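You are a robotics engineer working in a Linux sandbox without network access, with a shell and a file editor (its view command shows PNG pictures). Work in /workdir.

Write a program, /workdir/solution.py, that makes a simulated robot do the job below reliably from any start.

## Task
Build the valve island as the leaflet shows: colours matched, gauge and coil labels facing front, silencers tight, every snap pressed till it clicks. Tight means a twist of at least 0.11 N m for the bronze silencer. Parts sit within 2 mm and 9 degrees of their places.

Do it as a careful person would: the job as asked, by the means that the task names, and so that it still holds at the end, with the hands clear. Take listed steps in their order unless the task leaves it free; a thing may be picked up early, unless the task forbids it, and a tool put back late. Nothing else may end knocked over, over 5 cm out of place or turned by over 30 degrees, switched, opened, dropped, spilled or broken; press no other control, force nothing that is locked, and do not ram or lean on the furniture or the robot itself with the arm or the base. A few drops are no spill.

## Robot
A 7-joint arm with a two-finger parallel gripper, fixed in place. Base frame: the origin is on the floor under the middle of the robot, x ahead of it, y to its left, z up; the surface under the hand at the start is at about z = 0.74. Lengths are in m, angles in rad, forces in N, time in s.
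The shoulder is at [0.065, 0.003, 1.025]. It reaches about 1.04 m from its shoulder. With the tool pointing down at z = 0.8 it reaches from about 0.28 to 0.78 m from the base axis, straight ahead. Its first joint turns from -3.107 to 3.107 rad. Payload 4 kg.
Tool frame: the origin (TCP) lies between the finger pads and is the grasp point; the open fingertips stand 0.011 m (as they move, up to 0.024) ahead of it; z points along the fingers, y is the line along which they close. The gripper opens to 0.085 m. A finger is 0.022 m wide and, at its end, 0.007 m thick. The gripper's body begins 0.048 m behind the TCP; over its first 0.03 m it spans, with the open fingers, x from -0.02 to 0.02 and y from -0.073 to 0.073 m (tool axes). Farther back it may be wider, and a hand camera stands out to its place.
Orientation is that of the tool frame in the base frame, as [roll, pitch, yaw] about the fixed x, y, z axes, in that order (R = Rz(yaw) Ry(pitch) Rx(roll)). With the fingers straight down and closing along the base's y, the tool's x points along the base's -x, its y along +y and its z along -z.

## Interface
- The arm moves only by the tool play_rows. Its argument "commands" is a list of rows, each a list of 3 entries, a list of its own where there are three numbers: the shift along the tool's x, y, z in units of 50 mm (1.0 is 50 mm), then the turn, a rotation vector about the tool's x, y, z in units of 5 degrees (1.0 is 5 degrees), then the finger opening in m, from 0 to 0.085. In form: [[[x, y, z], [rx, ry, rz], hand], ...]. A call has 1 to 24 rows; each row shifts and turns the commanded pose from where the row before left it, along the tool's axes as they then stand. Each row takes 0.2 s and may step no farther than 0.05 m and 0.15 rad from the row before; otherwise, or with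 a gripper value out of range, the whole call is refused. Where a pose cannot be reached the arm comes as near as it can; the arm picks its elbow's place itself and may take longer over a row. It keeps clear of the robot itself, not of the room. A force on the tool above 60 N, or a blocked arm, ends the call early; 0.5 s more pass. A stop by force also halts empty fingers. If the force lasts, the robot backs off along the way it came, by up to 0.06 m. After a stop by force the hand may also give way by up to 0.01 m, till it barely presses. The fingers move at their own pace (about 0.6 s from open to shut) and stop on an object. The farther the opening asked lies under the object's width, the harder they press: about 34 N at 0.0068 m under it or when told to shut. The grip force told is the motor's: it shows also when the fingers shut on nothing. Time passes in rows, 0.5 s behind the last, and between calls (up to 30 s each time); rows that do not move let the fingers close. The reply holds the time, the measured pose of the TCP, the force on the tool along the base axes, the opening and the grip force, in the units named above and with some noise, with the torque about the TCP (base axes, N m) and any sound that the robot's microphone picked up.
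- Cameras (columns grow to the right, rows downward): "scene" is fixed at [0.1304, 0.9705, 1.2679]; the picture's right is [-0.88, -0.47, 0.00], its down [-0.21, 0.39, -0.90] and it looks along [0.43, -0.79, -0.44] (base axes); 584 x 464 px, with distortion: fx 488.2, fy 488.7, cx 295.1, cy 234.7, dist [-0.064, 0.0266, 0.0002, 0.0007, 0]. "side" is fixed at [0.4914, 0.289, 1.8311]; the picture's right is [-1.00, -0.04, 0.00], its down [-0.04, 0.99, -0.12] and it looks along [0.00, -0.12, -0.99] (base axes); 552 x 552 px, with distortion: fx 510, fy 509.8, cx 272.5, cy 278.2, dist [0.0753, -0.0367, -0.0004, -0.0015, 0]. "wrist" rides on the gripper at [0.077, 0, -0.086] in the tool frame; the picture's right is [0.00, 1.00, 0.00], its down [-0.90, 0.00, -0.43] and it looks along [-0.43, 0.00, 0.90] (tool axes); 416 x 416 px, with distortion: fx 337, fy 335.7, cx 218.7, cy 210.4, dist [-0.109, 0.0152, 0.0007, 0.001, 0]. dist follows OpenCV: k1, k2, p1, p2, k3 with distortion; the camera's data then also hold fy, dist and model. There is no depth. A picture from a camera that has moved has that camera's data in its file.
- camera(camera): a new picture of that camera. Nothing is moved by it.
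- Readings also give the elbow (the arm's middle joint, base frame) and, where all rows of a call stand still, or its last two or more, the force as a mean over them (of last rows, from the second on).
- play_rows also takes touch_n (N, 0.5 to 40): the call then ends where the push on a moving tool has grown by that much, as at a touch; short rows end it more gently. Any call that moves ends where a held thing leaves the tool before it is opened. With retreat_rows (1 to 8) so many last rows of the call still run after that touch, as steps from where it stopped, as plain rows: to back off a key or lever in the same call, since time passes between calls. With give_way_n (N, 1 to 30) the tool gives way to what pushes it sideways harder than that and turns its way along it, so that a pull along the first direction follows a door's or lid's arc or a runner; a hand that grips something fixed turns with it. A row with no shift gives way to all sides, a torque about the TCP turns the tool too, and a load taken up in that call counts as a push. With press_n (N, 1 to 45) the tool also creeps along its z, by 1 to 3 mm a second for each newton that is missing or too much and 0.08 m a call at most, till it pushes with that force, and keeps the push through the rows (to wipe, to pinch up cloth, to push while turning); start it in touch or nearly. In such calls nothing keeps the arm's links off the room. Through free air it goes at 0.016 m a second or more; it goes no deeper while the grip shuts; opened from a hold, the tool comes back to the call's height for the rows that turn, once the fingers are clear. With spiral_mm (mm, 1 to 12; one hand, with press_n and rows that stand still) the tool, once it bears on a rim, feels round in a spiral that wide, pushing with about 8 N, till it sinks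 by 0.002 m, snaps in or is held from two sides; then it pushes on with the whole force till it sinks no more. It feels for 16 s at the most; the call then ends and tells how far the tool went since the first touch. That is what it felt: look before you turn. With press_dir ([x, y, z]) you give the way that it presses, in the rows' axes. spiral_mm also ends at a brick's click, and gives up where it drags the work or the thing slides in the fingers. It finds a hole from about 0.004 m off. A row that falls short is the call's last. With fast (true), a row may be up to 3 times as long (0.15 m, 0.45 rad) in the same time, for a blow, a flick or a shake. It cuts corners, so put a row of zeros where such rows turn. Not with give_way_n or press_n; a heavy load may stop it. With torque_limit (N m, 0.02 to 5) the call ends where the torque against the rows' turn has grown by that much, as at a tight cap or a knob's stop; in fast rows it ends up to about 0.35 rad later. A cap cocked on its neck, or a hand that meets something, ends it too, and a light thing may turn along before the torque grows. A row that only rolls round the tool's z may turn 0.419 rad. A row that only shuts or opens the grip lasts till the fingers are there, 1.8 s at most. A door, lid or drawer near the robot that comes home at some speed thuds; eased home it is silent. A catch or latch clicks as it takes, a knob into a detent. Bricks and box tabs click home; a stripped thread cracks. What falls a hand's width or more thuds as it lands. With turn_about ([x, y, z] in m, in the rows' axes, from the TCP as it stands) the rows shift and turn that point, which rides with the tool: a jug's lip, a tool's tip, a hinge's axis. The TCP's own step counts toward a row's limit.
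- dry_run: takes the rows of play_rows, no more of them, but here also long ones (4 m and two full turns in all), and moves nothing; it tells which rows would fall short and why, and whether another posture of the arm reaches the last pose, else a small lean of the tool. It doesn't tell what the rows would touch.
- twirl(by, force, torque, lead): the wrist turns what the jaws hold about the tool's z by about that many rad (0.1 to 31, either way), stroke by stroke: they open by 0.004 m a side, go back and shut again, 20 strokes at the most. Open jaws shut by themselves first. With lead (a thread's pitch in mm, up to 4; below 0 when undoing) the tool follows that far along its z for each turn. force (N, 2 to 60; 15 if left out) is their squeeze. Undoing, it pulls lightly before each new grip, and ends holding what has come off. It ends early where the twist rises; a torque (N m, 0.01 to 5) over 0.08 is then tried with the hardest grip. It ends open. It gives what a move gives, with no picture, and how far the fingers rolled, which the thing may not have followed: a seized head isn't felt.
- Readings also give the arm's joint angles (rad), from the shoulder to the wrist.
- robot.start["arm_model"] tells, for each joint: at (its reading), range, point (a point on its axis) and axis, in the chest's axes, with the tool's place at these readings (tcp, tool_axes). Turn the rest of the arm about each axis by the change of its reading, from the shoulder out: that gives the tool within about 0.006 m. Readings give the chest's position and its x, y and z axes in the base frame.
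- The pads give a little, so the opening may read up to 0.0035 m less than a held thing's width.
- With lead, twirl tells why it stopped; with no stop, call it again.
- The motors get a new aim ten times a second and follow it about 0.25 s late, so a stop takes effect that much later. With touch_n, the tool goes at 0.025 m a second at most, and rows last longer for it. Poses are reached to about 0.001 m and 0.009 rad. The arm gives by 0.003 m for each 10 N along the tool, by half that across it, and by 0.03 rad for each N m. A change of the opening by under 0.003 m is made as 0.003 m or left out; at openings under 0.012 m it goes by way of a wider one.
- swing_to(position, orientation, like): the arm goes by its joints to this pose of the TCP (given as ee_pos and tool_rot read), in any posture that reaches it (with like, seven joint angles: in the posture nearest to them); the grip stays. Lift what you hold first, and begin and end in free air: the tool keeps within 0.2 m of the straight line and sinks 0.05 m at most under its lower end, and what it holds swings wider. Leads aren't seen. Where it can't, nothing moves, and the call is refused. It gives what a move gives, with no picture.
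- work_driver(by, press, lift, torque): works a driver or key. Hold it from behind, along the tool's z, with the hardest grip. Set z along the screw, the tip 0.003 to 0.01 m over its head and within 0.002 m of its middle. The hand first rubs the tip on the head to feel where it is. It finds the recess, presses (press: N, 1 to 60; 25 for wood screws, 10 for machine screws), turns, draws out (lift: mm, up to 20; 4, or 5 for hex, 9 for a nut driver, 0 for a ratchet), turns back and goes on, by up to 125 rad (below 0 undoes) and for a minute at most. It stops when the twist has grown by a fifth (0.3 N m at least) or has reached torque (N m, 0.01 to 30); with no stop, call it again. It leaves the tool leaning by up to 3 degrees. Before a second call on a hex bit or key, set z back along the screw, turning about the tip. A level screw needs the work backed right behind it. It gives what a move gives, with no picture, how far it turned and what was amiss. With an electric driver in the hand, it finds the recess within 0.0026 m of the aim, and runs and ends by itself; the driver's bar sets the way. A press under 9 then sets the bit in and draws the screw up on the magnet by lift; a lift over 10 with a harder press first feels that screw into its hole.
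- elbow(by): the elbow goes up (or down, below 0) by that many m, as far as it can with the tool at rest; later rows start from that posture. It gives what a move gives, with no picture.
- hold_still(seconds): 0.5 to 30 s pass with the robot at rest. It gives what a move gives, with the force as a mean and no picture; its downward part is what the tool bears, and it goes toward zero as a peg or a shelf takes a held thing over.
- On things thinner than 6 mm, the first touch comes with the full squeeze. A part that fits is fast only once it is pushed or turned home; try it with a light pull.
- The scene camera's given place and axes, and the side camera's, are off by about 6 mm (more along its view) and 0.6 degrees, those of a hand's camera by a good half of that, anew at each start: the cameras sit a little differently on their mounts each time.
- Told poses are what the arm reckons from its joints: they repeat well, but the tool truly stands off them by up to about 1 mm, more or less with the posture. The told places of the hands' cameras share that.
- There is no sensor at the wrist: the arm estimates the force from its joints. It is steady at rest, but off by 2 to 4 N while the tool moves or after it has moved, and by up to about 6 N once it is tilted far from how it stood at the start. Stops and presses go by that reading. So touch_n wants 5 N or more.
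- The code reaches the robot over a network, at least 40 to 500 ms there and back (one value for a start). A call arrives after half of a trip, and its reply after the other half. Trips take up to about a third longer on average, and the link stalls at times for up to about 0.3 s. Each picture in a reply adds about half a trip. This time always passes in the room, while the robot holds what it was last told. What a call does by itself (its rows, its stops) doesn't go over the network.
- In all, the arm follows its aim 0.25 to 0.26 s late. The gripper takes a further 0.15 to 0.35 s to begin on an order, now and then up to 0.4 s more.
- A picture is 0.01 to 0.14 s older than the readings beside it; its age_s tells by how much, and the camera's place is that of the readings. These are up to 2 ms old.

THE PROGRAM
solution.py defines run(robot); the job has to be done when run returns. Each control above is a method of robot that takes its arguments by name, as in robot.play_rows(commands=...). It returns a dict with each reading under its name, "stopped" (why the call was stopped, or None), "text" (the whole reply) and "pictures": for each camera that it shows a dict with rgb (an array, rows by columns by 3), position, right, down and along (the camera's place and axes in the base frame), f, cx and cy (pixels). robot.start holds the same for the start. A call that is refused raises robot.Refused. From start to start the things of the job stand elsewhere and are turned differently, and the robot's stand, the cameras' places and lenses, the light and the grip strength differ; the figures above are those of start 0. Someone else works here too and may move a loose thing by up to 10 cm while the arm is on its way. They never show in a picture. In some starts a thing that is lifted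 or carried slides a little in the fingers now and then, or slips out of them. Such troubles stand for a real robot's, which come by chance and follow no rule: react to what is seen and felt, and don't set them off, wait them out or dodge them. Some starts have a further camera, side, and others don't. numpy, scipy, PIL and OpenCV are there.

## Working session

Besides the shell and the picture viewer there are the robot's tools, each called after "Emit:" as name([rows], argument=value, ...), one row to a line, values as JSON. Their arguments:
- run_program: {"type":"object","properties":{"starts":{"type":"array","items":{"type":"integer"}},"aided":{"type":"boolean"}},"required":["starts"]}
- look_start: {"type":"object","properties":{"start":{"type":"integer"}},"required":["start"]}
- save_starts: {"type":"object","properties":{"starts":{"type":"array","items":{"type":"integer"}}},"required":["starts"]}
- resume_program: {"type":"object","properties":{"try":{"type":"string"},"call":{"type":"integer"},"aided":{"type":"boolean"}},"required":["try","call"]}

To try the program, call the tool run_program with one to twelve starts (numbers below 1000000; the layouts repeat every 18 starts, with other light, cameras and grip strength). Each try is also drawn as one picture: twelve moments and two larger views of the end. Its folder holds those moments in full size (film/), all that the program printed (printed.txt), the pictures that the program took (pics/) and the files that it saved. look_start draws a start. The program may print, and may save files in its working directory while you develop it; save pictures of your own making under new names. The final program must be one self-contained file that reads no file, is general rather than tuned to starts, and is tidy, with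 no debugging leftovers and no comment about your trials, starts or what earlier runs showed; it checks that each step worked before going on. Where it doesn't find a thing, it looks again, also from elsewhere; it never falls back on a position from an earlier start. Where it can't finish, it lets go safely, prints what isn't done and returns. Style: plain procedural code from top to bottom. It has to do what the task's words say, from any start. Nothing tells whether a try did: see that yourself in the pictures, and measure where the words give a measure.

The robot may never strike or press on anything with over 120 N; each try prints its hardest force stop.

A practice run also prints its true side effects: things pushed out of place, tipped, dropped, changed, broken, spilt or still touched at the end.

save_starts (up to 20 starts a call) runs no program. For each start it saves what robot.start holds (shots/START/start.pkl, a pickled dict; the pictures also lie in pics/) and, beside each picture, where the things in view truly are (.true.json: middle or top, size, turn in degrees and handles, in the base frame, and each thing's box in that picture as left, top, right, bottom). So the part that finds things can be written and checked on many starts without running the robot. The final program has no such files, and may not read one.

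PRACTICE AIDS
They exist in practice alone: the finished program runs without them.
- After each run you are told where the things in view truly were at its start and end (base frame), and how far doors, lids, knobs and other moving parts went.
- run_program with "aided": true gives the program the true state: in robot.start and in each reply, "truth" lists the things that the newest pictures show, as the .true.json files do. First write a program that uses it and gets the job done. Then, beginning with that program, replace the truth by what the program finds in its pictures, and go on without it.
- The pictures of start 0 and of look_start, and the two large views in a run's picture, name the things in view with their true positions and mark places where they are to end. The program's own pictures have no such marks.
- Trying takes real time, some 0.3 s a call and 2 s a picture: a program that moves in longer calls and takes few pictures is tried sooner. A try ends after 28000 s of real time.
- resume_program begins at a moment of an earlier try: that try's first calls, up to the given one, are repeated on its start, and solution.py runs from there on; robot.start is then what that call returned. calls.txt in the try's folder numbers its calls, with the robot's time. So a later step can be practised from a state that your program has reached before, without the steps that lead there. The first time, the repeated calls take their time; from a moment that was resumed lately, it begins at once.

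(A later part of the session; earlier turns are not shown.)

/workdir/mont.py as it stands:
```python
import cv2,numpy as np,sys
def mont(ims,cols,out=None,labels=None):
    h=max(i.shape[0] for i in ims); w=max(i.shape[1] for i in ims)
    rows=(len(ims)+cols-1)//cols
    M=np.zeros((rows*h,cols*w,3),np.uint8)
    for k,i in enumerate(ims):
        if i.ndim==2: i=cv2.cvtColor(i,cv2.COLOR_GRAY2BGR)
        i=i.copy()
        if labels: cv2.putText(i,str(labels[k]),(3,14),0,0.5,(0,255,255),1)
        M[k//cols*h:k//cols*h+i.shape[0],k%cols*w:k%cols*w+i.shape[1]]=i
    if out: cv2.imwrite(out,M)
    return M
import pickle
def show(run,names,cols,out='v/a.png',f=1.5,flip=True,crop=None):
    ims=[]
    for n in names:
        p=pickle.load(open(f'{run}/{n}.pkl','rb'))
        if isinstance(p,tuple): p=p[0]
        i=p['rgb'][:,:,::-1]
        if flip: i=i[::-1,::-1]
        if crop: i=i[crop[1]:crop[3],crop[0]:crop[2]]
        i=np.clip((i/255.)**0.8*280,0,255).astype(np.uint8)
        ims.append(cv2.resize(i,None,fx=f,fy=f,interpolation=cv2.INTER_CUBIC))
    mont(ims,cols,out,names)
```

```bash
cd /workdir && cat runs/029_start30012/printed.txt | tail -40; ls runs/029_start30012/film; cat src/f_world*
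```

```text
Green valve: the fingers did not shut on it.
Green valve: it slipped out of the fingers.
Green valve: it slipped out of the fingers.
Push-in fitting: it was not found.
Push-in fitting: it was not found.
Push-in fitting: it was not found.
Push-in fitting: it was not found.
Push-in fitting: it was not found.
Push-in fitting: it was not found.
Not done: push-in fitting.
00_0s.png
01_57s.png
02_103s.png
03_177s.png
04_278s.png
05_387s.png
06_597s.png
07_775s.png
08_990s.png
09_1237s.png
10_1447s.png
11_1702s.png
# ---------------------------------------------------------------- what lies where

DOWN, TOP, LEFT, RIGHT, FRONT, BACK = (0, 0, -1), (0, 0, 1), (-1, 0, 0), (1, 0, 0), (0, -1, 0), (0, 1, 0)

# rests: the sides on which a thing may lie; usual: how many of them are tried unless it has fallen.
# stops: the sides on which it may be set down to be taken anew; one that needs a holder then stands in its seat.
# stand: the height of its lowest point over the bench when it stands upright in a holder.
# grips: the axis along which the fingers close, the width there, the points to hold, how far the tips pass them, a cost.
# entry: the height over its seat at which a part first meets the island; sits: where it stays before it is pushed.
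# push: the forces that are tried to take it home; crown: where the fingertips can press on it.
KINDS = {
    "valve": {"rests": [DOWN, LEFT, RIGHT, BACK, FRONT, (0, -0.92, 0.39), (0, 0.47, 0.88)], "usual": 3,
              "stops": [DOWN, LEFT, RIGHT, BACK], "round": False,
              "grips": [(0, 28, [(0, 8, 19), (0, 16, 24), (0, 0, 17), (0, -14, 16)], 9, 0), (1, 64, [(0, 0, 14)], 9, 0.3),
                        (2, 38, [(0, 16, 19)], 9, 0.6)],
              "entry": 8.5, "sits": 1.5, "push": (24, 33), "crown": (0, 8, 38)},
    "plate": {"rests": [DOWN, TOP, LEFT, RIGHT], "usual": 1, "stops": [DOWN, LEFT, RIGHT], "round": False,
              "grips": [(0, 28, [(0, 0, 10), (0, 12, 10), (0, -12, 10)], 7, 0), (1, 64, [(0, 0, 9.5)], 6, 0.3),
                        (2, 17, [(0, 0, 8.5)], 9, 0.6)],
              "entry": 8.5, "sits": 1.5, "push": (24, 33), "crown": (0, 0, 17)},
    "coil": {"rests": [DOWN, TOP, LEFT, RIGHT, BACK, FRONT], "usual": 1,
             "stops": [DOWN, TOP, LEFT, RIGHT, BACK], "round": False,
             "grips": [(0, 24, [(0, 0, 16), (0, 0, 22)], 9, 0), (1, 36, [(0, -5, 14), (0, -5, 21)], 6, 0.3),
                       (2, 28, [(0, 0, 14)], 9, 0.6)],
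             "entry": 35, "sits": 0, "push": ()},
    "cap": {"rests": [DOWN, TOP, FRONT], "usual": 1,
            "stops": [DOWN, (0, -0.5, -0.87), FRONT, (0, -0.91, 0.42)], "round": True,
            "grips": [(0, 17, [(0, 0, 8), (0, 0, 5)], 6, 0)],
            "entry": 7.5, "sits": 1.5, "push": (14, 21), "crown": (0, 0, 13.8)},
    "silencer": {"rests": [DOWN, FRONT, TOP], "usual": 1, "stops": [FRONT], "stand": 16, "round": True,
                 "grips": [(0, 20, [(0, 0, 29), (0, 0, 23)], 9, 0)],
                 "entry": 8, "sits": 5.3, "push": ()},
    "gauge": {"rests": [DOWN, BACK, FRONT, (0.94, 0, -0.33), (-0.94, 0, -0.33)], "usual": 1,
              "stops": [BACK, FRONT, DOWN], "stand": 7, "round": False,
              "grips": [(0, 40, [(0, 0, 31)], 9, 0), (1, 24, [(0, 0, 31)], 9, 3)],
              "entry": 17, "sits": 1.5, "push": (21, 30), "crown": (0, 0, 51)},
    "fitting": {"rests": [FRONT, TOP], "usual": 1, "stops": [FRONT, TOP], "round": True,
                "grips": [(0, 18.5, [(0, 0, 12)], 9, 0)],
                "entry": 17, "sits": 5.5, "push": (21, 30), "crown": (0, 0, 28)},
    "holder": {"rests": [DOWN], "usual": 1, "round": False},
}

# The parts that only their labels tell the way round of: the label's frame, and its lines with width, foot and top in mm.
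LABELS = {"plate": (pose([0, 0, 17 * MM]), [("SPARE", 20, -2.3, 2.3)]),
          "coil": (pose([0, -22.8 * MM, 14 * MM], [90 * DEG, 0, 0]), [("24 V", 12.4, 0.4, 5), ("DC", 8.8, -5.3, -0.7)])}


def list_things():
    """Everything of the job, large things first; none has a pose until it is seen."""
    listed = [("rail", "rail", "alloy", rail_shape()), ("leaflet", "leaflet", "white", leaflet_shape())]
    listed += [(f"{c} valve", "valve", c, valve_shape(c)) for c in COLOURS]
    listed += [(f"holder {k}", "holder", "white", holder_shape()) for k in (1, 2)]
    listed += [(f"silencer {k}", "silencer", "bronze", silencer_shape()) for k in (1, 2)]
    listed += [("gauge", "gauge", "black", gauge_shape()), ("blanking plate", "plate", "black", plate_shape())]
    listed += [(f"coil {k}", "coil", "black", coil_shape()) for k in (1, 2, 3, 4)]
    listed += [("fitting", "fitting", "white", fitting_shape())]
    listed += [(f"{c} cap", "cap", c, cap_shape(c)) for c in COLOURS]
    return {name: {"name": name, "kind": kind, "paint": paint, "shape": s, "pose": None, "sure": False,
                   "fixed": kind not in KINDS, "fallen": False, "unread": False, "last": None, "seen_at": 0, "misses": []}
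            for name, kind, paint, s in listed}


def known(*but):
    """The things whose place is sure, but for the given ones."""
    return [t for t in STATE["things"].values() if t["sure"] and all(t["name"] != b["name"] for b in but)]


def middle_of(thing):
    return carry_points(thing["pose"], thing["shape"]["middle"])


def on_rail(x, y, z):
    return STATE["things"]["rail"]["pose"] @ pose(np.array([x, y, z]) * MM)


def resting(s, side, heading, place):
    """The pose of a shape that lies on one side, with its middle over the place."""
    tip = Rotation.align_vectors([DOWN], [side])[0].as_rotvec()
    a = pose(turn=[0, 0, heading]) @ pose(turn=tip)
    offset = carry_points(a, s["middle"])
    offset[2] = carry_points(a, s["corners"])[:, 2].min()
    return placed(a, place - offset)


def on_work_area(points):
    """Whether points lie on the part of the bench where the kit can be."""
    local = carry_points(inverse(on_rail(0, 0, 0)), points)
    return ((np.abs(local[..., 0]) < 0.64) & (local[..., 1] < 0.33) & (points[..., 0] > 0.235)
            & (np.linalg.norm(points[..., :2] - STATE["shoulder"][:2], axis=-1) < 0.98))


GRID = 4


def grid_rays(view):
    rows, columns = view["rgb"].shape[:2]
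    pixels = np.stack(np.meshgrid(np.arange(0, columns, GRID), np.arange(0, rows, GRID)), -1) + (GRID - 1) / 2
    return pixels, rays_of(view, pixels)


def cover_of(view, things, like=None):
    """The pixels that the things cover, with a margin; given a paint, only those where they look like it."""
    pixels, rays = grid_rays(view)
    parts = [cast(things, view["pose"][:3, 3], bundle) for bundle in np.array_split(rays, 8)]
    depth, paint, normal = (np.concatenate(column) for column in zip(*parts))
    hit = np.isfinite(depth)
    if like:
        hit &= np.abs(np.log(shaded(paint, normal)[:, None] / PAINTS[like])).max(2).min(1) < 0.55
    hit = hit.reshape(pixels.shape[:2]).astype(np.uint8)
    hit = cv2.resize(hit, view["rgb"].shape[1::-1], interpolation=cv2.INTER_NEAREST)
    return cv2.dilate(hit, np.ones((7, 7), np.uint8)) > 0


def weigh_colours(view):
    """Rates each pixel from -100 to 100 for each paint, as a face that looks sideways and as one that looks up."""
    pixels, _ = grid_rays(view)
    size = view["rgb"].shape[1::-1]
    view["area"] = np.ones(size[::-1], bool)
    if STATE["things"]["rail"]["sure"]:
        area = on_work_area(on_level(view, pixels, STATE["bench"])).reshape(pixels.shape[:2])
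        view["area"] = cv2.resize(area.astype(np.uint8), size, interpolation=cv2.INTER_NEAREST) > 0
    bare = view["area"] & ~cover_of(view, view["hand"] + known())
    if bare.mean() < 0.03:
        bare[:] = True
    colour = view["rgb"] / np.median(view["rgb"][bare], 0)
    view["colour"] = colour.astype(np.float32)
    tint = (colour - colour.mean(2, keepdims=True)) / (colour.sum(2, keepdims=True) + 0.3)
    strength = np.linalg.norm(tint, axis=2)
    level = np.log(colour.mean(2) + 0.02).astype(np.float32)
    shade = np.zeros_like(level)
    for band in (0.35, 0.2):
        bench = (bare & (strength < 0.05) & (np.abs(level - shade) < band)).astype(np.float32)
        total, share = (cv2.resize(cv2.GaussianBlur(m[::GRID, ::GRID], (0, 0), 7), size) for m in (bench * level, bench))
        shade = total / (share + 0.01)
    level = level - shade
    coloured = np.clip((strength - 0.07) / 0.03, 0, 1)
    gains = np.zeros((len(PAINTS), 2, *level.shape), np.int8)
    for k, faces in enumerate(zip(PAINT_SIDE, PAINT_TOP)):
        for up, paint in enumerate(faces):
            own = (paint - paint.mean()) / (paint.sum() + 0.3)
            if np.linalg.norm(own) > 0.1:
                along = tint @ unit(own)
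                gain = np.clip(np.minimum((along - 0.075) / 0.04, (along / (strength + 1e-6) - 0.88) / 0.05), -1, 1)
            else:
                expected = np.log(paint.mean())
                beyond = np.sign(expected) * level - min(abs(expected) / 3, 0.35)
                gain = np.clip(beyond / 0.12, -1, 1) * min(1, abs(expected) / 0.7) * (1 - coloured) - coloured
            gains[k, up] = np.round(100 * gain)
    view["gains"] = gains


def take_view():
    """A picture of the hand camera, taken at rest."""
    take_reading(STATE["robot"].hold_still(seconds=0.5))
    reply = STATE["robot"].camera(camera="wrist")
    listen(reply)
    STATE["pictures"] += 1
    DEV["cam"] = reply  #DEV
    picture = reply["pictures"]["wrist"]
    view = make_view(picture)
    view["tool"] = STATE["tool"]
    view["pose"] = view["tool"] @ STATE["camera"]
    view["hand"] = [{"shape": hand_shape(STATE["width"]), "pose": view["tool"]}]
    dev_keep(picture, view)  #DEV
    weigh_colours(view)
    return view


def visible_skin(thing, view, others, most=400):
    """Points of the thing's skin that the camera sees: their places, areas and faces, and the share seen."""
    s, a, eye = thing["shape"], thing["pose"], view["pose"][:3, 3]
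    points, normals = carry_points(a, s["skin"]), s["skin_normal"] @ a[:3, :3].T
    facing = np.sum(unit(eye - points) * normals, 1)
    index = np.flatnonzero(facing > 0.1)
    stride = 1 + len(index) // most
    index = index[::stride]
    rays, distance = unit(points[index] - eye), np.linalg.norm(points[index] - eye, axis=1)
    own = cast([thing], eye, rays)[0] > distance - 0.03 * MM
    index, rays, distance = index[own], rays[own], distance[own]
    area = s["skin_area"][index] * facing[index] * stride
    seen = inside_picture(view, project(view, points[index]), 2) & (cast(others, eye, rays)[0] > distance - 1 * MM)
    index = index[seen]
    face = s["skin_paint"][index], (normals[index, 2] > 0.5).astype(int)
    return points[index], area[seen], face, area[seen].sum() / max(area.sum(), 1e-12)


def gains_at(view, gains, face, points):
    """The ratings, from -1 to 1, of the pixels at points; a face is a paint and whether it looks up."""
    pixels = project(view, points)
    inside = inside_picture(view, pixels, 0)
    column, row = np.where(inside[..., None], pixels + 0.5, 0).astype(int).T
    return gains[face[0], face[1], row.T, column.T] * inside / 100


def in_sight(thing, view):
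    return inside_picture(view, project(view, middle_of(thing)), -0.5 * thing["shape"]["radius"] * view["lens"][0, 0]
                          / np.linalg.norm(middle_of(thing) - view["pose"][:3, 3]))


def colour_match(thing, views, others):
    """How well the pictures have the thing's colours, from -1 to 1, and the largest share of it that one shows."""
    gain, total, best = 0.0, 1e-9, 0.0
    for view in views:
        points, area, face, share = visible_skin(thing, view, view["hand"] + others)
        level = np.abs(np.log(np.where(face[1][:, None], PAINT_TOP[face[0]], PAINT_SIDE[face[0]]))).max(1)
        gain += np.sum(area * gains_at(view, view["gains"], face, points))
        total += np.sum(area * np.minimum(level / 0.7, 1))
        best = max(best, share)
    return gain / total, best


FLAT = [6 * MM, 6 * MM, 0.02 * MM, 1e-4, 1e-4, 0.15]
SEATED = [1.2 * MM, 1.2 * MM, 3 * MM, 0.05, 0.05, 0.1]
FREE = [5 * MM, 5 * MM, 5 * MM, 0.2, 0.2, 0.2]


def neighbours(thing, reach=0.12):
    centre = middle_of(thing)
    return [t for t in known(thing) if np.linalg.norm(middle_of(t) - centre) < t["shape"]["radius"] + reach]


def clearest_first(views, thing, others):
    return sorted(views, key=lambda v: -visible_skin(thing, v, v["hand"] + others, 60)[3] ** 2
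                  / np.linalg.norm(v["pose"][:3, 3] - middle_of(thing)))


def assess(thing, at, views, spread=FLAT):
    """Fits the thing to the pictures from a first pose, and rates the fit by edges and colours.

    A white part that has fallen throws its shadow on the things round it, and on the bright rail it shows less."""
    trial, pale = dict(thing, pose=at), thing["fallen"] and thing["paint"] == "white"
    others = [dict(t, shadowed=pale) for t in neighbours(trial)]
    views = [v for v in views if in_sight(trial, v)]
    if len(views) > 3:
        views = clearest_first(views, trial, others)[:3]
    trial["edges"] = refine(trial, views, others, spread, reaches=(5, 3, 1.5) if spread is FLAT else (10, 6, 3, 1.5))
    trial["colours"], trial["seen"] = colour_match(trial, views, others)
    if pale and middle_of(trial)[2] > STATE["bench"] + RAIL_TOP * MM:
        trial.update(edges=trial["edges"] + 0.12, colours=trial["colours"] + 0.2)
    trial["merit"] = trial["edges"] + trial["colours"]
    return trial


def is_convincing(trial):
    return trial["seen"] > 0.45 and trial["edges"] > 0.5 and trial["colours"] > 0.3 and trial["merit"] > 1.1


def collides(trial):
    """Whether a thing at this pose would lie within another."""
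    points = carry_points(trial["pose"], trial["shape"]["skin"] - 2.5 * MM * trial["shape"]["skin_normal"])
    return any(np.mean(distance_to(t["shape"], carry_points(inverse(t["pose"]), points)) < 0) > 0.05
               for t in neighbours(trial, trial["shape"]["radius"])
               if "stand" not in KINDS[trial["kind"]] or t["kind"] != "holder")


def guesses_at(thing, view, pixel, level):
    """The most likely poses of a thing that lies on a level and shows at a pixel."""
    s, kind, gains = thing["shape"], KINDS[thing["kind"]], view["gains"] * view["free"]
    steps = np.linspace(-1, 1, 13) * min(0.85 * s["radius"], 25 * MM)
    shifts = np.array([(x, y, 0) for x in steps for y in steps])
    guesses = []
    for side in kind["rests"] if thing["fallen"] else kind["rests"][:kind["usual"]]:
        height = carry_points(resting(s, side, 0, np.zeros(3)), s["middle"])[2]
        stand = kind.get("stand", 0) * MM * (side == DOWN)
        place = on_level(view, [pixel], level + stand + 1.3 * height)[0] - 1.3 * height * UP
        headings = [0] if kind["round"] and side in (DOWN, TOP) else np.arange(24) * 15 * DEG
        scored = []
        for heading in headings:
            a = resting(s, side, heading, place)
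            points, area, face, _ = visible_skin({"shape": s, "pose": a}, view, [], 200)
            score = gains_at(view, gains, face, points + shifts[:, None]) @ area
            scored.append((score.max(), pose(shifts[score.argmax()]) @ a))
        guesses += [g for k, g in enumerate(scored) if g[0] >= max(scored[k - 1][0], scored[(k + 1) % len(scored)][0])]
    guesses.sort(key=lambda g: -g[0])
    return [a for score, a in guesses[:5] if score > max(0, 0.6 * guesses[0][0])]


def blobs_of(view, paint, free, level):
    """Patches of a paint among the free pixels: their area in square metres, their middle pixel and their place."""
    gain = view["gains"][PAINT_INDEX[paint]]
    patch = ((gain[1] > 30) & free).astype(np.uint8)
    count, _, stats, centres = cv2.connectedComponentsWithStats(cv2.morphologyEx(patch, cv2.MORPH_OPEN, np.ones((3, 3))))
    if count < 2:
        return []
    places = on_level(view, centres[1:], level)
    areas = stats[1:, 4] * (np.linalg.norm(places - view["pose"][:3, 3], axis=1) / view["lens"][0, 0]) ** 2
    return [b for b in zip(areas, centres[1:], places) if b[0] > 40 * MM ** 2]


def find_rail(views):
    """The rail is known by its red and its blue label, four stations apart; returns whether it was found."""
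    rail, level = STATE["things"]["rail"], STATE["bench"] + RAIL_TOP * MM
    red, blue = ([b[2] for v in views for b in blobs_of(v, c, ~cover_of(v, v["hand"]), level) if b[0] < 900 * MM ** 2]
                 for c in ("red", "blue"))
    best = (0.3, None)
    for a, b in [(a, b) for a in red for b in blue if abs(np.linalg.norm(a - b) - 0.184) < 0.012]:
        guess = pose((a + b) / 2, [0, 0, np.arctan2(*(b - a)[1::-1])]) @ pose([0, 40 * MM, -RAIL_TOP * MM])
        best = max(best, (colour_match(dict(rail, pose=guess), views, [])[0], guess), key=lambda g: g[0])
    rail["pose"], rail["sure"] = best[1], best[1] is not None
    if rail["sure"]:
        refine(rail, [v for v in views if in_sight(rail, v)], [], FLAT, reaches=(8, 5, 3))
    return rail["sure"]


def calibrate(views):
    """Finds the camera's true place on the tool and the rail's pose from views of the rail; returns whether they suffice."""
    rail, marks = STATE["things"]["rail"], []
    for view in views:
        trial = dict(rail)
        if refine(trial, [view], [], [8 * MM] * 3 + [0.015] * 3, reaches=(12, 8, 5, 3, 2)) > 0.5:
            marks.append(edge_marks(view, trial, [], 1.5))
    if len(marks) < 4:
        return False
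    first = rail["pose"]

    def unpack(x):
        return CAMERA_ON_TOOL @ pose(x[:3], x[3:6]), pose(x[6:9]) @ first @ pose(turn=[0, 0, x[9]])

    def errors(x):
        camera, a = unpack(x)
        return np.concatenate([mark_errors(m, pose(x[10 + 3 * k:13 + 3 * k]) @ a, m["view"]["tool"] @ camera)
                               for k, m in enumerate(marks)])

    spread = np.array([4 * MM] * 3 + [0.008] * 3 + [20 * MM] * 3 + [0.1] + [0.03 * MM] * 3 * len(marks))
    x = np.zeros(len(spread))
    for tolerance in (10, 3, 1, 1):
        x = settle(errors, np.concatenate([m["weight"] for m in marks]), spread, x, tolerance)
    STATE["camera"], rail["pose"] = unpack(x)
    STATE["bench"] = rail["pose"][2, 3]
    log("cal", len(marks), x[:6], rail["pose"][:3, 3], turn_of(rail["pose"]) / DEG, np.median(np.abs(errors(x))))  #DEV
    return True


def find_leaflet(views):
    """The leaflet stands behind the rail: a white strip with bare bench before it and at its ends."""
    leaflet = STATE["things"]["leaflet"]
    strip = np.arange(-205, 206, 10)
    white = [(x, 0.57 * z - 1, z) for x in strip for z in (6, 12)]
    white += [(x, 0.57 * z, z) for x in (-204, 204) for z in range(20, 90, 6)]
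    bare = [(x, y, 0) for x in strip for y in (-6, -14)]
    bare += [(x, 0.57 * z, z) for x in (-222, 222) for z in range(20, 90, 6)]
    points, sign = np.array(white + bare) * MM, np.array([1] * len(white) + [-1] * len(bare))
    shifts = np.array([(x, y, 0) for x in np.arange(-350, 351, 14) for y in np.arange(130, 381, 7)]) * MM
    maps = [(v, v["gains"] * ~cover_of(v, v["hand"] + known(leaflet))) for v in views]
    best = (-np.inf, None)
    for heading in np.arange(-24, 25, 2) * DEG:
        spread = carry_points(on_rail(0, 0, 0), carry_points(pose(turn=[0, 0, heading]), points) + shifts[:, None])
        score = sum(gains_at(v, gains, (PAINT_INDEX["white"], 1), spread) @ sign for v, gains in maps)
        best = max(best, (score.max(), on_rail(0, 0, 0) @ pose(shifts[score.argmax()], [0, 0, heading])), key=lambda g: g[0])
    leaflet["pose"], leaflet["sure"] = best[1], True
    refine(leaflet, views, known(leaflet), FLAT, reaches=(8, 5, 3))


def accept(trial):
    """Takes a fit as the pose of a thing that was looked for."""
    thing = STATE["things"][trial["name"]]
    dev_accept(thing, trial)  #DEV
    thing.update(pose=trial["pose"], sure=True, seen_at=STATE["pictures"],
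                 unread=thing["kind"] == "plate" or thing["kind"] == "coil" and thing["fallen"])


def claim_patches(views, wanted, paint):
    """Gives the patches of a paint that no known thing explains to the wanted things that fit them."""
    tried = []
    for view in views:
        view["free"] = view["area"] & ~cover_of(view, view["hand"] + known())
    while any(t["paint"] == paint for t in wanted):
        blobs = [(k, *b) for k, v in enumerate(views) for b in blobs_of(v, paint, v["free"], STATE["bench"] + 15 * MM)]
        blobs = [b for b in blobs if sum(np.linalg.norm(b[3] - p) < 12 * MM for _, p in tried) < 2
                 and all(k != b[0] or np.linalg.norm(b[3] - p) > 5 * MM for k, p in tried)]
        if not blobs or len(tried) > 30:
            return
        k, area, pixel, place = max(blobs, key=lambda b: b[1])
        tried.append((k, place))
        near = [t for t in wanted if t["paint"] == paint and t["shape"]["radius"] ** 2 > area / 5
                and (not t["sure"] or np.linalg.norm(middle_of(t) - place) < 0.14)]
        near = {t["kind"]: t for t in sorted(near, key=lambda t: (not t["sure"], t["fallen"]))}
        trials = [assess(t, a, views) for t in near.values() for a in guesses_at(t, views[k], pixel, STATE["bench"])]
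        if trials and 0.9 < max(t["merit"] for t in trials) < 1.6:
            rough = max(trials, key=lambda t: t["merit"])
            view = clearest_first(views, rough, neighbours(rough))[0]
            guesses = guesses_at(rough, view, project(view, middle_of(rough)), STATE["bench"])
            trials += [assess(rough, a, views) for a in guesses]
        trials = [t for t in trials
                  if is_convincing(t) and (not t["sure"] or t["seen"] > 0.8 and t["merit"] > 1.4) and not collides(t)]
        if trials:
            best = max(trials, key=lambda t: t["merit"] + 10 * t["shape"]["radius"])
            accept(best)
            wanted[:] = [t for t in wanted if t["name"] != best["name"]]
            for view in views:
                view["free"] &= ~cover_of(view, [best])


def lose(thing, fallen=False):
    """Gives up a thing's pose, so that it is looked for anew."""
    thing.update(last=middle_of(thing), pose=None, sure=False, fallen=thing["fallen"] or fallen)


def update_world(views):
    """Confirms the loose things that the pictures should show, and looks for those that are missing or may have moved."""
    wanted = []
    for thing in [t for t in STATE["things"].values() if not t["fixed"]]:
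        if thing["pose"] is not None and any(in_sight(thing, v) for v in views):
            trial = assess(thing, thing["pose"], views)
            if is_convincing(trial):
                better = trial if trial["seen"] > 0.7 else thing
                thing.update(pose=better["pose"], sure=True, seen_at=STATE["pictures"])
                continue
            if trial["seen"] > 0.6:
                dev_lost(thing, trial)  #DEV
                thing["sure"] = False
                if trial["colours"] < -0.3:
                    lose(thing)
        wanted.append(thing)
    for paint in ["bronze"] + COLOURS + ["black", "white"]:
        claim_patches(views, wanted, paint)


def levels_under(view, pixel, heights):
    """The heights of the surfaces on which a thing that shows at a pixel may lie."""
    places = np.vstack([on_level(view, [pixel], STATE["bench"] + z * MM) for z in range(8, 104, 6)])
    x, y = cells_of(places).T
    gap = places[:, 2] - heights[y, x]
    over_bench = (heights[y, x] - STATE["bench"])[(gap > 0) & (gap < 30 * MM)]
    return STATE["bench"] + 6 * MM * np.unique(np.round(over_bench / (6 * MM)))


def sheet(half_width, half_depth):
    """Level points round the origin, one for each square mm."""
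    x, y = np.meshgrid(np.arange(-half_width, half_width + 1), np.arange(-half_depth, half_depth + 1))
    return np.stack([x, y, 0 * x], -1) * MM


def outlines(image):
    return np.tanh((cv2.GaussianBlur(image, (0, 0), 0.8) - cv2.GaussianBlur(image, (0, 0), 2.5)) / 0.08)


def guesses_on_rail(thing, views, heights):
    """The likeliest poses of a part that lies on the rail, by its outline in the pictures redrawn as if from above."""
    s, drawing, guesses = thing["shape"], 0, []
    places = carry_points(on_rail(0, 0, RAIL_TOP + 9), sheet(205, 75))
    x, y = cells_of(places.reshape(-1, 3)).T
    bare = heights[y, x].reshape(places.shape[:2]) < places[..., 2]
    for view in views:
        pixels = project(view, places)
        drawing += outlines(sample(view["colour"], pixels)) * (bare & inside_picture(view, pixels, 3))[..., None]
    for heading in np.arange(24) * 15 * DEG:
        lying = resting(s, FRONT, heading, np.zeros(3))
        paint = cast([{"shape": s, "pose": lying}], 10 * UP, unit(sheet(27, 27).reshape(-1, 3) - 10 * UP))[1]
        pattern = outlines(PAINT_TOP[paint].reshape(55, 55, 3).astype(np.float32))
        _, score, _, (x, y) = cv2.minMaxLoc(cv2.matchTemplate(drawing, pattern, cv2.TM_CCORR))
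        guesses.append((score, on_rail(x - 205 + 27, y - 75 + 27, RAIL_TOP) @ lying))
    return [a for _, a in sorted(guesses, key=lambda g: -g[0])[:4]]


def fallen_guesses(thing, views):
    """Yields groups of poses in which a fallen part may lie: one for each unexplained patch of its colour."""
    paint, heights, blobs = "blue" if thing["paint"] == "white" else thing["paint"], height_map(1, thing), []
    for view in views:
        view["free"] = view["area"] & ~cover_of(view, view["hand"]) & ~cover_of(view, known(), paint)
        blobs += [(view, *blob) for blob in blobs_of(view, paint, view["free"], STATE["bench"] + 15 * MM)]
    for view, _, pixel, _ in sorted(blobs, key=lambda b: -b[1])[:6]:
        yield [a for level in levels_under(view, pixel, heights) for a in guesses_at(thing, view, pixel, level)]
    if thing["paint"] == "white":
        yield guesses_on_rail(thing, views, heights)


def find_fallen(thing, views):
    """Looks for a part in any pose, also on top of other things."""
    thing["fallen"], trials = True, []
    for guesses in fallen_guesses(thing, views):
        rough = [assess(thing, guess, views, FREE) for guess in guesses]
        trials += [assess(thing, t["pose"], views, FREE) for t in rough if t["merit"] > 0.4]
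        trials = [t for t in trials if is_convincing(t) and not collides(t)]
        if any(t["merit"] > 1.5 for t in trials):
            break
    if trials:
        accept(max(trials, key=lambda t: t["merit"]))


def tell_from_twins(thing, views):
    """A coil looks much the same when it is turned, and a cap when it is turned over: takes the pose that fits best."""
    twins = []
    if thing["kind"] == "coil" and not thing["fallen"]:
        twins = [pose(turn=[0, 0, k * 90 * DEG]) for k in range(4)]
    if thing["kind"] == "cap" and thing["fallen"]:
        twins = [pose(), pose(2 * thing["shape"]["middle"], [np.pi, 0, 0])]
    if twins:
        trials = [assess(thing, thing["pose"] @ twin, views) for twin in twins]
        log("  twins", np.round([t["merit"] for t in trials], 2))  #DEV
        thing["pose"] = max(trials, key=lambda t: t["merit"])["pose"]


def read_label(thing, view):
    """Turns a part's pose round if its label reads upside down; returns whether the label was legible."""
    frame, lines = LABELS[thing["kind"]]
    text = np.zeros((120, 200), np.float32)
    for words, width, low, high in lines:
        letters = np.zeros((200, 600), np.uint8)
        cv2.putText(letters, words, (10, 150), cv2.FONT_HERSHEY_SIMPLEX, 4, 255, 14)
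        left, top, columns, rows = cv2.boundingRect(letters)
        patch = text[round(60 - 8 * high):round(60 - 8 * low), round(100 - 4 * width):round(100 + 4 * width)]
        patch[:] = cv2.resize(letters[top:top + rows, left:left + columns], patch.shape[::-1], interpolation=cv2.INTER_AREA)
    left, top, columns, rows = cv2.boundingRect(text.astype(np.uint8))
    text = cv2.Sobel(cv2.GaussianBlur(text, (0, 0), 3), cv2.CV_32F, 1, 0)
    text = text[top - 4:top + rows + 4, left - 4:left + columns + 4]
    x, y = np.meshgrid(np.arange(-columns / 2 - 14, columns / 2 + 14), np.arange(rows / 2 + 16, -rows / 2 - 16, -1))
    points, poses, scores = np.stack([x, y, 0 * x], -1) * MM / 8, [], []
    for turn in (0, np.pi):
        label = thing["pose"] @ frame @ pose(turn=[0, 0, turn])
        ink = -sample(view["rgb"], project(view, carry_points(label, points))).mean(2)
        poses.append(label @ inverse(frame))
        scores.append(cv2.matchTemplate(cv2.Sobel(ink, cv2.CV_32F, 1, 0), text, cv2.TM_CCOEFF_NORMED).max())
    facing = unit(view["pose"][:3, 3] - label[:3, 3]) @ label[:3, 2]
    DEV["label"] = (facing, np.linalg.norm(view["pose"][:3, 3] - label[:3, 3]), scores)  #DEV
    log("  label", round(facing, 2), np.round(scores, 2))  #DEV
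    legible = facing > 0.3 and max(scores) > 0.35 and np.ptp(scores) > 0.15
    if legible:
        thing["pose"] = poses[np.argmax(scores)]
    return legible
```

```bash
cd /workdir && cat src/h_job.py
```

```text
# ---------------------------------------------------------------- looking

def look_at(target, turn=0.0, distance=0.28):
    """A picture of a place, with the hand turned aside by an angle if the arm allows it."""
    tools = [tool_for_view(target, bearing_of(target) + t, lean * DEG, distance)
             for t in (turn, turn / 2, 0) for lean in (10, 25, 40)]
    travel(next((t for t in tools if in_reach(t)), tools[-1]))
    return take_view()


def survey_poses(shift=0.0):
    """Poses from which the camera sees the whole bench, beginning on the hand's side."""
    lanes = [0.41, 0.07, -0.27] if STATE["tool"][1, 3] > 0.07 else [-0.27, 0.07, 0.41]
    near = [tool_for_view(np.array([0.38, y + shift, STATE["bench"]]), 0, 0, 0.44) for y in lanes]
    far = [tool_for_view(np.array([0.68, y + shift, STATE["bench"]]), 0, 33 * DEG, 0.38) for y in lanes[::-1]]
    return [tool for tool in near + far if in_reach(tool)]


def look_over_rail(distance):
    """Close pictures of the rail from different sides."""
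    front, views = turn_of(on_rail(0, 0, 0))[2] + 90 * DEG, []
    for x, heading, lean in [(-100, 70, 0), (-100, -10, 25), (0, 0, 0), (100, 10, 25), (100, -70, 0)]:
        tools = [tool_for_view(on_rail(k * x, 0, RAIL_TOP)[:3, 3], front + heading * DEG, lean * DEG, distance)
                 for k in (1, 0.5, 0, -0.5)]
        travel(next((t for t in tools if in_reach(t)), tools[-1]))
        views.append(take_view())
    return views


def survey():
    """Finds the rail, measures the camera's place by it, and finds everything else."""
    rail, views, close = STATE["things"]["rail"], [], []
    swing_to_any(survey_poses())
    for shift, distance in [(0, 0.2), (0.12, 0.24), (-0.12, 0.22)]:
        for tool in survey_poses(shift):
            travel(tool)
            views.append(take_view())
        if find_rail(views):
            find_leaflet(views)
            close += look_over_rail(distance)
            if calibrate(close):
                break
    else:
        raise Trouble("the rail was not found")
    for view in views + close:
        view["pose"] = view["tool"] @ STATE["camera"]
        weigh_colours(view)
    refine(STATE["things"]["leaflet"], views, [rail], FLAT)
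    update_world(views + close)


def search_for(thing):
    """Looks for a part: first round the place where it was last, then over the whole bench."""
    if thing["last"] is not None:
        place, views = np.array([*thing["last"][:2], STATE["bench"]]), []
        for turn, distance in [(0, 0.28), (70 * DEG, 0.3), (-70 * DEG, 0.3)]:
            views.append(look_at(place, turn, distance))
            update_world(list(views))
            if thing["sure"]:
                return
        find_fallen(thing, views)
    for shift in (0, 0.15):
        views = []
        for tool in survey_poses(shift):
            if thing["sure"]:
                return
            travel(tool)
            views.append(take_view())
            update_world(views[-1:])
        if not thing["sure"]:
            find_fallen(thing, views)
    if not thing["sure"]:
        raise Trouble("it was not found")


def look_at_label(thing):
    """A picture of a part's label, as square on as the arm can take it; None if the label faces the bench."""
    label = thing["pose"] @ LABELS[thing["kind"]][0]
    tools = [tool_for_view(label[:3, 3], heading * DEG, lean * DEG, 0.2)
             for heading in range(-180, 180, 20) for lean in (-20, 0, 25, 55)]
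    tools = [tool for tool in tools if in_reach(tool) and (tool @ STATE["camera"])[:3, 2] @ label[:3, 2] < -0.35]
    if not tools:
        return None
    travel(min(tools, key=lambda tool: (tool @ STATE["camera"])[:3, 2] @ label[:3, 2] + 0.05 * abs(heading_of(tool))))
    return take_view()


def look_in_seat(thing, at, height):
    """Draws the hand back and looks how a part stands in its seat; returns whether it is at most some mm over its place."""
    kind = KINDS[thing["kind"]]
    travel(STATE["tool"])
    views = [take_view()]
    for turn in (50 * DEG, -50 * DEG, None):
        trials = [assess(thing, raised(at, h * MM), views, SEATED) for h in np.arange(0, kind["entry"] + 1, 4)]
        best = max(trials, key=lambda t: t["merit"])
        for trial in [t for t in trials if is_convincing(t) and t["merit"] > best["merit"] - 0.2]:
            off = inverse(at) @ trial["pose"]
            angle = np.arccos(min(1, off[2, 2])) if kind["round"] else np.linalg.norm(turn_of(off))
            if np.linalg.norm(off[:2, 3]) < 2 * MM and off[2, 3] < (height + 2) * MM and angle < 7 * DEG:
                dev_check(dict(thing, pose=at), trial)  #DEV
                thing["pose"] = raised(at, np.clip(off[2, 3], 0, height * MM))
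                return True
        log("  not seated:")  #DEV
        dev_check(dict(thing, pose=at), best)  #DEV
        if turn:
            views = views[-1:] + [look_at(middle_of(best), turn, 0.18)]
    if not is_convincing(best):
        lose(thing, fallen=True)
        raise Trouble("it is not in its seat")
    thing["pose"] = best["pose"]
    return False


# ---------------------------------------------------------------- handling

SIDEWAYS_PUSH, TIGHT, THREAD_PITCH = 14, 0.17, 1.3


def make_room(thing):
    """Moves the loose part that lies nearest to a part out of the way."""
    loose = [t for t in neighbours(thing, 0.06) if not t["fixed"] and t["kind"] not in ("holder", "silencer", "gauge")]
    if not loose:
        raise Trouble("the fingers have no room to take it")
    gaps = [np.linalg.norm(middle_of(t) - middle_of(thing)) - t["shape"]["radius"] + 0.02 * len(t["misses"]) for t in loose]
    other = loose[np.argmin(gaps)]
    plan = approach(other, None)
    take_hold(other, plan)
    set_down(plan["to"], plan["release"])


def approach(thing, seat):
    """Brings the hand over a part and looks once more; returns a plan that fits the newest picture."""
    plan = None
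    for _ in range(6):
        if thing["pose"] is None:
            search_for(thing)
        plan = plan or plan_move(thing, seat)
        if plan:
            dev_plan(thing, plan)  #DEV
            travel(plan["from"] @ plan["grasp"])
        views = [take_view() if plan else look_at(middle_of(thing))]
        update_world(views)
        if thing["seen_at"] != STATE["pictures"]:
            thing["misses"].append(STATE["tool"])
            if thing["pose"] is not None:
                lose(thing)
            plan = None
            continue
        tell_from_twins(thing, views)
        if thing["unread"] and not read_label(thing, views[0]):
            view = look_at_label(thing)
            thing["unread"] = view is None or not read_label(thing, view)
        else:
            thing["unread"] = False
        plan = plan_move(thing, seat)
        if plan is None and seat is None:
            break
        if plan is None:
            make_room(thing)
            continue
        tool = plan["from"] @ plan["grasp"]
        shift, turn = (tool - STATE["tool"])[:2, 3], turn_of(inverse(tool) @ STATE["tool"])
        if np.linalg.norm(shift) < 0.015 and np.linalg.norm(turn) < 0.2:
            dev_plan(thing, plan)  #DEV
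            return plan
    thing["misses"].append(STATE["tool"])
    raise Trouble("no way to take it was found")


def line_up(tool):
    """Moves the tool, at its present height, to straight above a pose."""
    move(raised(tool, STATE["tool"][2, 3] - tool[2, 3]), step=0.01)


def take_hold(thing, plan):
    """Lowers the open fingers round a part and shuts them; their width tells whether they have it."""
    tool = plan["from"] @ plan["grasp"]
    STATE["opening"] = min(plan["opening"], FULL_OPENING)
    line_up(tool)
    if lower_to(tool) > 3 * MM:
        thing["misses"].append(tool)
        raise Trouble("the fingers met something on the way down")
    tell("down", tool)  #DEV
    set_fingers(plan["width"] - 10 * MM)
    tell("shut", tool)  #DEV
    if not plan["width"] - 5 * MM < STATE["width"] < plan["widest"]:
        thing["misses"].append(tool)
        set_fingers(plan["opening"])
        raise Trouble("the fingers did not shut on it")
    left_over = (inverse(STATE["tool"]) @ tool)[:3, 3] * [1, 0, 1]
    thing.update(in_hand=pose(left_over) @ inverse(plan["grasp"]), width=plan["width"], pose=None, sure=False,
                 taken=(plan["from"], plan["opening"]))
    STATE["held"] = thing


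def resists_pull():
    """Whether the held part stays where it is under a light pull."""
    before = STATE["tool"]
    move(raised(before, 10 * MM), step=2 * MM, touch_n=8)
    tell("pull", before)  #DEV
    return (STATE["tool"] - before)[2, 3] < 3 * MM


def let_go(at, opening):
    """Takes the push off the held part, which is now at a pose, and opens the fingers."""
    press_down(2, 3)
    tell("eased")  #DEV
    STATE["held"].update(pose=at, sure=True)
    STATE["held"] = None
    set_fingers(opening)


def check_grip(view):
    """Measures in a picture how the held part sits in the fingers; returns whether it was found there.

    The stranger a slide, the better it has to fit, and a turn is tried only where no slide fits well."""
    thing, tool, trials = STATE["held"], view["tool"], []
    still = [0.2 * MM] * 3 + [0.005] * 3
    sunk = [0.2 * MM, 0.2 * MM, 3 * MM] + [0.005] * 3
    slid = [2 * MM, 0.3 * MM, 3 * MM, 0.005, 0.02, 0.005]
    turned = [2 * MM, 0.3 * MM, 3 * MM, 0.005, 0.1, 0.005]
    cases = [(0, 0, still, 0), (2, 0, sunk, 0.08), (7, 0, sunk, 0.1), (14, 0, sunk, 0.15), (22, 0, sunk, 0.2),
             (0, 0, slid, 0.22), (8, 0, slid, 0.25), (3, 15, turned, 0.35), (3, -15, turned, 0.35)]
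    for drop, turn, spread, doubt in cases:
        if turn and max(t[0] for t in trials) > 0.9:
            break
        guess = raised(tool @ pose(turn=[0, turn * DEG, 0]) @ thing["in_hand"], -drop * MM)
        trial = dict(thing, pose=guess, shadowed=True)
        reaches = (2.5, 1.5) if spread is still else (10, 6, 4, 2.5, 1.5)
        edges = refine(trial, [view], known(), spread, None if spread is sunk else tool, reaches)
        trials.append((edges + 0.6 * colour_match(trial, [view], known())[0] - doubt, trial))
    merit, trial = max(trials, key=lambda t: t[0])
    dev_grip(thing, trial, view, merit, [t[0] for t in trials])  #DEV
    if merit > 0.6:
        thing["in_hand"] = inverse(tool) @ trial["pose"]
    return merit > 0.6


def set_down(at, opening):
    """Sets the held part down at a pose on the bench or in a holder."""
    thing = STATE["held"]
    travel(at @ inverse(thing["in_hand"]))
    view = take_view()
    check_grip(view)
    tool = at @ inverse(thing["in_hand"])
    line_up(tool)
    lower_to(raised(tool, 8 * MM))
    lower_to(raised(tool, -3 * MM), 6, 2 * MM)
    sink(5)
    tell("set down", tool)  #DEV
    let_go(at, opening)


def aim_at(seat, at, view):
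    """The seat's pose as the camera sees it from here, which takes out the small errors of the arm."""
    support = dict(seat["on"])
    held = dict(STATE["held"], pose=view["tool"] @ STATE["held"]["in_hand"])
    edges = refine(support, [view], known(support) + [held], [1 * MM] * 2 + [1e-5] * 4, reaches=(4, 2.5, 1.5))
    shift = (support["pose"] - seat["on"]["pose"])[:3, 3]
    log("  aim", round(edges, 2), shift / MM)  #DEV
    return pose(shift) @ at if edges > 0.5 else at


def feed_in(thing, at):
    """Lowers the held part into its seat; returns whether it has entered.

    Where it meets a rim it feels round. That can turn it in the fingers, so a picture then tells how it stands."""
    kind, tool = KINDS[thing["kind"]], at @ inverse(thing["in_hand"])
    before = raised(tool, (kind["entry"] + 4) * MM)
    line_up(tool)
    if lower_to(before) < 2 * MM:
        move_exactly(before)
        tell("before", tool)  #DEV
        lower_to(raised(tool, -3 * MM), 6, 3 * MM)
    tell("touch", tool)  #DEV
    sink(7)
    tell("bears", tool)  #DEV
    limit = max((kind["entry"] + kind["sits"]) / 2, kind["entry"] - 4) * MM
    if (STATE["tool"] - tool)[2, 3] > limit:
        if "sank" in str(press_down(10, slant=0, spiral_mm=5)["stopped"]):
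            limit = kind["entry"] * MM
        tell("spiral", tool)  #DEV
        if not check_grip(take_view()):
            return False
    part = STATE["tool"] @ thing["in_hand"]
    log("  fed", ((part - at)[:3, 3] / MM).round(1), "tilt", round(np.arccos(min(1, part[2, 2])) / DEG, 1), "limit", limit / MM)  #DEV
    return -5 * MM < (part - at)[2, 3] < limit and part[2, 2] > np.cos(10 * DEG)


def push_home(forces):
    """Pushes harder and harder until it clicks."""
    clicks = STATE["clicks"]
    for force in forces:
        if STATE["clicks"] == clicks:
            press_down(force)
            tell(f"press {force}")  #DEV


def put_in(seat, plan):
    """Feeds the held part into its seat and pushes it; returns whether it clicked.

    A part that is not seen in the fingers where it should be is put back to be taken anew, except in the last tries."""
    thing, clicks = STATE["held"], STATE["clicks"]
    forces = KINDS[thing["kind"]]["push"] if plan["home"] else ()
    for _ in range(3):
        travel(plan["to"] @ inverse(thing["in_hand"]))
        view = take_view()
        if not check_grip(view) and seat["tries"] < TRIES - 1:
            thing["misses"].append(plan["from"] @ plan["grasp"])
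            set_down(*thing["taken"])
            lose(thing, fallen=True)
            raise Trouble("it had shifted in the fingers")
        if feed_in(thing, aim_at(seat, plan["to"], view)) or STATE["clicks"] > clicks:
            if STATE["clicks"] == clicks:
                push_home(forces if view["tool"][2, 2] < -np.cos(33 * DEG) else np.minimum(forces[:1], SIDEWAYS_PUSH))
            let_go(plan["to"], plan["release"])
            return STATE["clicks"] > clicks
        press_down(2, 3)
        if resists_pull():
            let_go(plan["to"], plan["release"])
            return False
    raise Trouble("it did not go into its seat")


def best_from_above(thing, point, width, leans=(0, 15)):
    """The least awkward pose of the hand with its fingertips at a point."""
    maps = [height_map(margin, thing) for _, margin, _ in FITS]
    tools = [tool_pose(point, heading * DEG, lean * DEG) @ pose([0, 0, -tip_reach(width)])
             for heading in range(-135, 136, 15) for lean in leans]
    return min(tools, key=lambda tool: tool_cost(tool, width, maps)[0] + (not in_reach(tool)))


def press_from_above(thing):
    """Presses on a part with shut fingertips; returns whether it clicked."""
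    kind, clicks = KINDS[thing["kind"]], STATE["clicks"]
    tool = best_from_above(thing, carry_points(thing["pose"], np.array(kind["crown"]) * MM), 0)
    travel(tool)
    set_fingers(0)
    line_up(tool)
    if lower_to(raised(tool, -2 * MM), 6, 3 * MM) < 9 * MM:
        sink(7)
        tell("fingertips", tool)  #DEV
        push_home((20, 32, 44))
        press_down(2, 3)
    return STATE["clicks"] > clicks


def screw_tight(thing):
    """Screws a silencer that stands on its thread down until the twist has risen; returns whether it has."""
    tool = best_from_above(thing, carry_points(thing["pose"], [0, 0, 24 * MM]), 0.02, [0])
    travel(tool)
    STATE["opening"] = 0.03
    line_up(tool)
    if lower_to(tool) > 3 * MM:
        return False
    move_exactly(tool)
    for _ in range(3):
        reply = take_reading(STATE["robot"].twirl(by=20, torque=TIGHT, lead=THREAD_PITCH))
        tell("twirl", tool)  #DEV
        if "torque asked" in str(reply["stopped"]):
            return True
    return False


# ---------------------------------------------------------------- the job

NOMINAL_BENCH, TRIES = 0.74, 6


def leaflet_steps():
    """The seats of all parts, step by step."""
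    things = STATE["things"]

    def seat(name, kind, paint, x, y, z, on="rail"):
        return {"name": name, "kind": kind, "paint": paint, "place": (x, y, z), "on": things[on], "part": None, "tries": 0}

    deck = RAIL_TOP + DECK
    return [[seat("blanking plate", "plate", "black", STATIONS["black"], 0, RAIL_TOP)]
            + [seat(f"{c} valve", "valve", c, STATIONS[c], 0, RAIL_TOP) for c in COLOURS],
            [seat(f"coil on the {c} valve", "coil", "black", STATIONS[c], POST_Y, deck, f"{c} valve") for c in COLOURS],
            [seat(f"{c} cap", "cap", c, STATIONS[c], POST_Y, deck + COIL_HEIGHT, f"{c} valve") for c in COLOURS],
            [seat(f"{side} silencer", "silencer", "bronze", *port, RAIL_TOP)
             for side, port in zip(("back", "front"), EXHAUST_PORTS)],
            [seat("push-in fitting", "fitting", "white", *FITTING_PORT, RAIL_TOP),
             seat("gauge", "gauge", "black", *GAUGE_PORT, RAIL_TOP)]]


def choose_part(seat):
    """The loose part for a seat: one that is at the seat already or lost, else the nearest that has made least trouble."""
    def rating(thing):
        if thing["pose"] is None:
            return len(thing["misses"]) - 0.5
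        away = np.linalg.norm((thing["pose"] - on_rail(*seat["place"]))[:3, 3])
        return -1 if away < 0.04 else away + len(thing["misses"])

    return min((t for t in STATE["things"].values()
                if (t["kind"], t["paint"]) == (seat["kind"], seat["paint"]) and not t["fixed"]), key=rating)


def bring_to_seat(thing, seat):
    """Takes a part to its seat, by way of stops on the bench where it has to be turned over; returns whether it is fast."""
    at = on_rail(*seat["place"])
    for _ in range(6):
        plan = approach(thing, at)
        take_hold(thing, plan)
        if np.linalg.norm((plan["from"] - at)[:3, 3]) < 8 * MM and resists_pull():
            let_go(plan["to"] if plan["home"] else at, plan["opening"])
            return True
        if plan["home"]:
            return put_in(seat, plan)
        if np.allclose(plan["to"][:3, 3], at[:3, 3]):
            put_in(seat, plan)
        else:
            set_down(plan["to"], plan["release"])
        if not plan["steady"]:
            lose(thing, fallen=True)
    raise Trouble("it could not be turned upright")


def fill_seat(seat):
    """Mounts a part in a seat, makes it fast and checks it."""
    thing = choose_part(seat)
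    kind = KINDS[thing["kind"]]
    fast = bring_to_seat(thing, seat)
    at = thing["pose"]
    if thing["kind"] == "silencer":
        if not (look_in_seat(thing, at, kind["sits"]) and screw_tight(thing)):
            raise Trouble("it did not screw tight")
    elif kind["push"] and not fast:
        look_in_seat(thing, at, kind["sits"])
        if np.linalg.norm((thing["pose"] - at)[:2, 3]) > 3.5 * MM or not press_from_above(thing):
            raise Trouble("it did not click")
    if not look_in_seat(thing, at, 0):
        raise Trouble("it does not sit right down")
    thing["fixed"], seat["part"] = True, thing


def make_safe():
    """Puts a held part back where it was taken, or else down where the hand is, and lifts the hand clear."""
    for put_back in (True, True, False):
        try:
            if STATE["held"] and put_back:
                set_down(*STATE["held"]["taken"])
            if STATE["held"]:
                lower_to(placed(STATE["tool"], [*STATE["tool"][:2, 3], STATE["bench"]]), 6)
                let_go(STATE["tool"] @ STATE["held"]["in_hand"], STATE["width"] + 8 * MM)
            travel(STATE["tool"])
            return
        except Exception as trouble:
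            print(f"While getting clear: {trouble}.")
            log("make_safe", trouble)  #DEV


def build_island(steps):
    """Fills the seats step by step; a step that cannot be finished ends the work."""
    seats = sum(steps, [])
    while True:
        step = next((step for step in steps if not all(s["part"] for s in step)), [])
        seat = min((s for s in step if not s["part"]), key=lambda s: s["tries"] // 2, default=None)
        if seat is None or seat["tries"] == TRIES:
            return
        seat["tries"], pops = seat["tries"] + 1, STATE["pops"]
        try:
            log("==", seat["name"])  #DEV
            fill_seat(seat)
        except Exception as trouble:
            log("TROUBLE", seat["name"], trouble, "" if isinstance(trouble, Trouble) else __import__("traceback").format_exc())  #DEV
            print(f"{seat['name'].capitalize()}: {trouble}.")
            make_safe()
        for below in [s for s in seats if s["part"] is seat["on"] and STATE["pops"] > pops]:
            print(f"{below['name'].capitalize()}: it came loose.")
            below["part"]["fixed"], below["part"] = False, None


def run(robot):
    STATE.update(robot=robot, opening=FULL_OPENING, camera=CAMERA_ON_TOOL, bench=NOMINAL_BENCH, things=list_things(),
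                 held=None, clicks=0, pops=0, pictures=0)
    take_reading(robot.start)
    measure_arm(robot.start)
    steps = leaflet_steps()
    try:
        survey()
        build_island(steps)
        move(raised(STATE["tool"], 0.08))
    except Exception as trouble:
        print(f"Stopped: {trouble}.")
        make_safe()
    undone = [seat["name"] for seat in sum(steps, []) if not seat["part"]]
    print(f"Not done: {', '.join(undone)}." if undone else "The valve island is built.")
    log("END", undone)  #DEV
```

```bash
cd /workdir && python - <<'E'
import glob,cv2,numpy as np
from mont import mont
ims=[];ls=[]
for d in sorted(glob.glob('runs/029_*')):
    f=sorted(glob.glob(d+'/pics/*wrist.png'),key=lambda s:int(s.split('/')[-1].split('_')[0]))[-1]
    ims.append(np.clip((cv2.imread(f)/255)**.8*270,0,255).astype(np.uint8)[::-1,::-1]);ls.append(d.split('start')[1])
mont(ims,4,'v/a.png',ls)
E
ls runs/029_start30012/pics | wc -l; ls runs/029_start30012
```

```text
316
calls.txt
film
film.png
pics
printed.txt
solution.py
```

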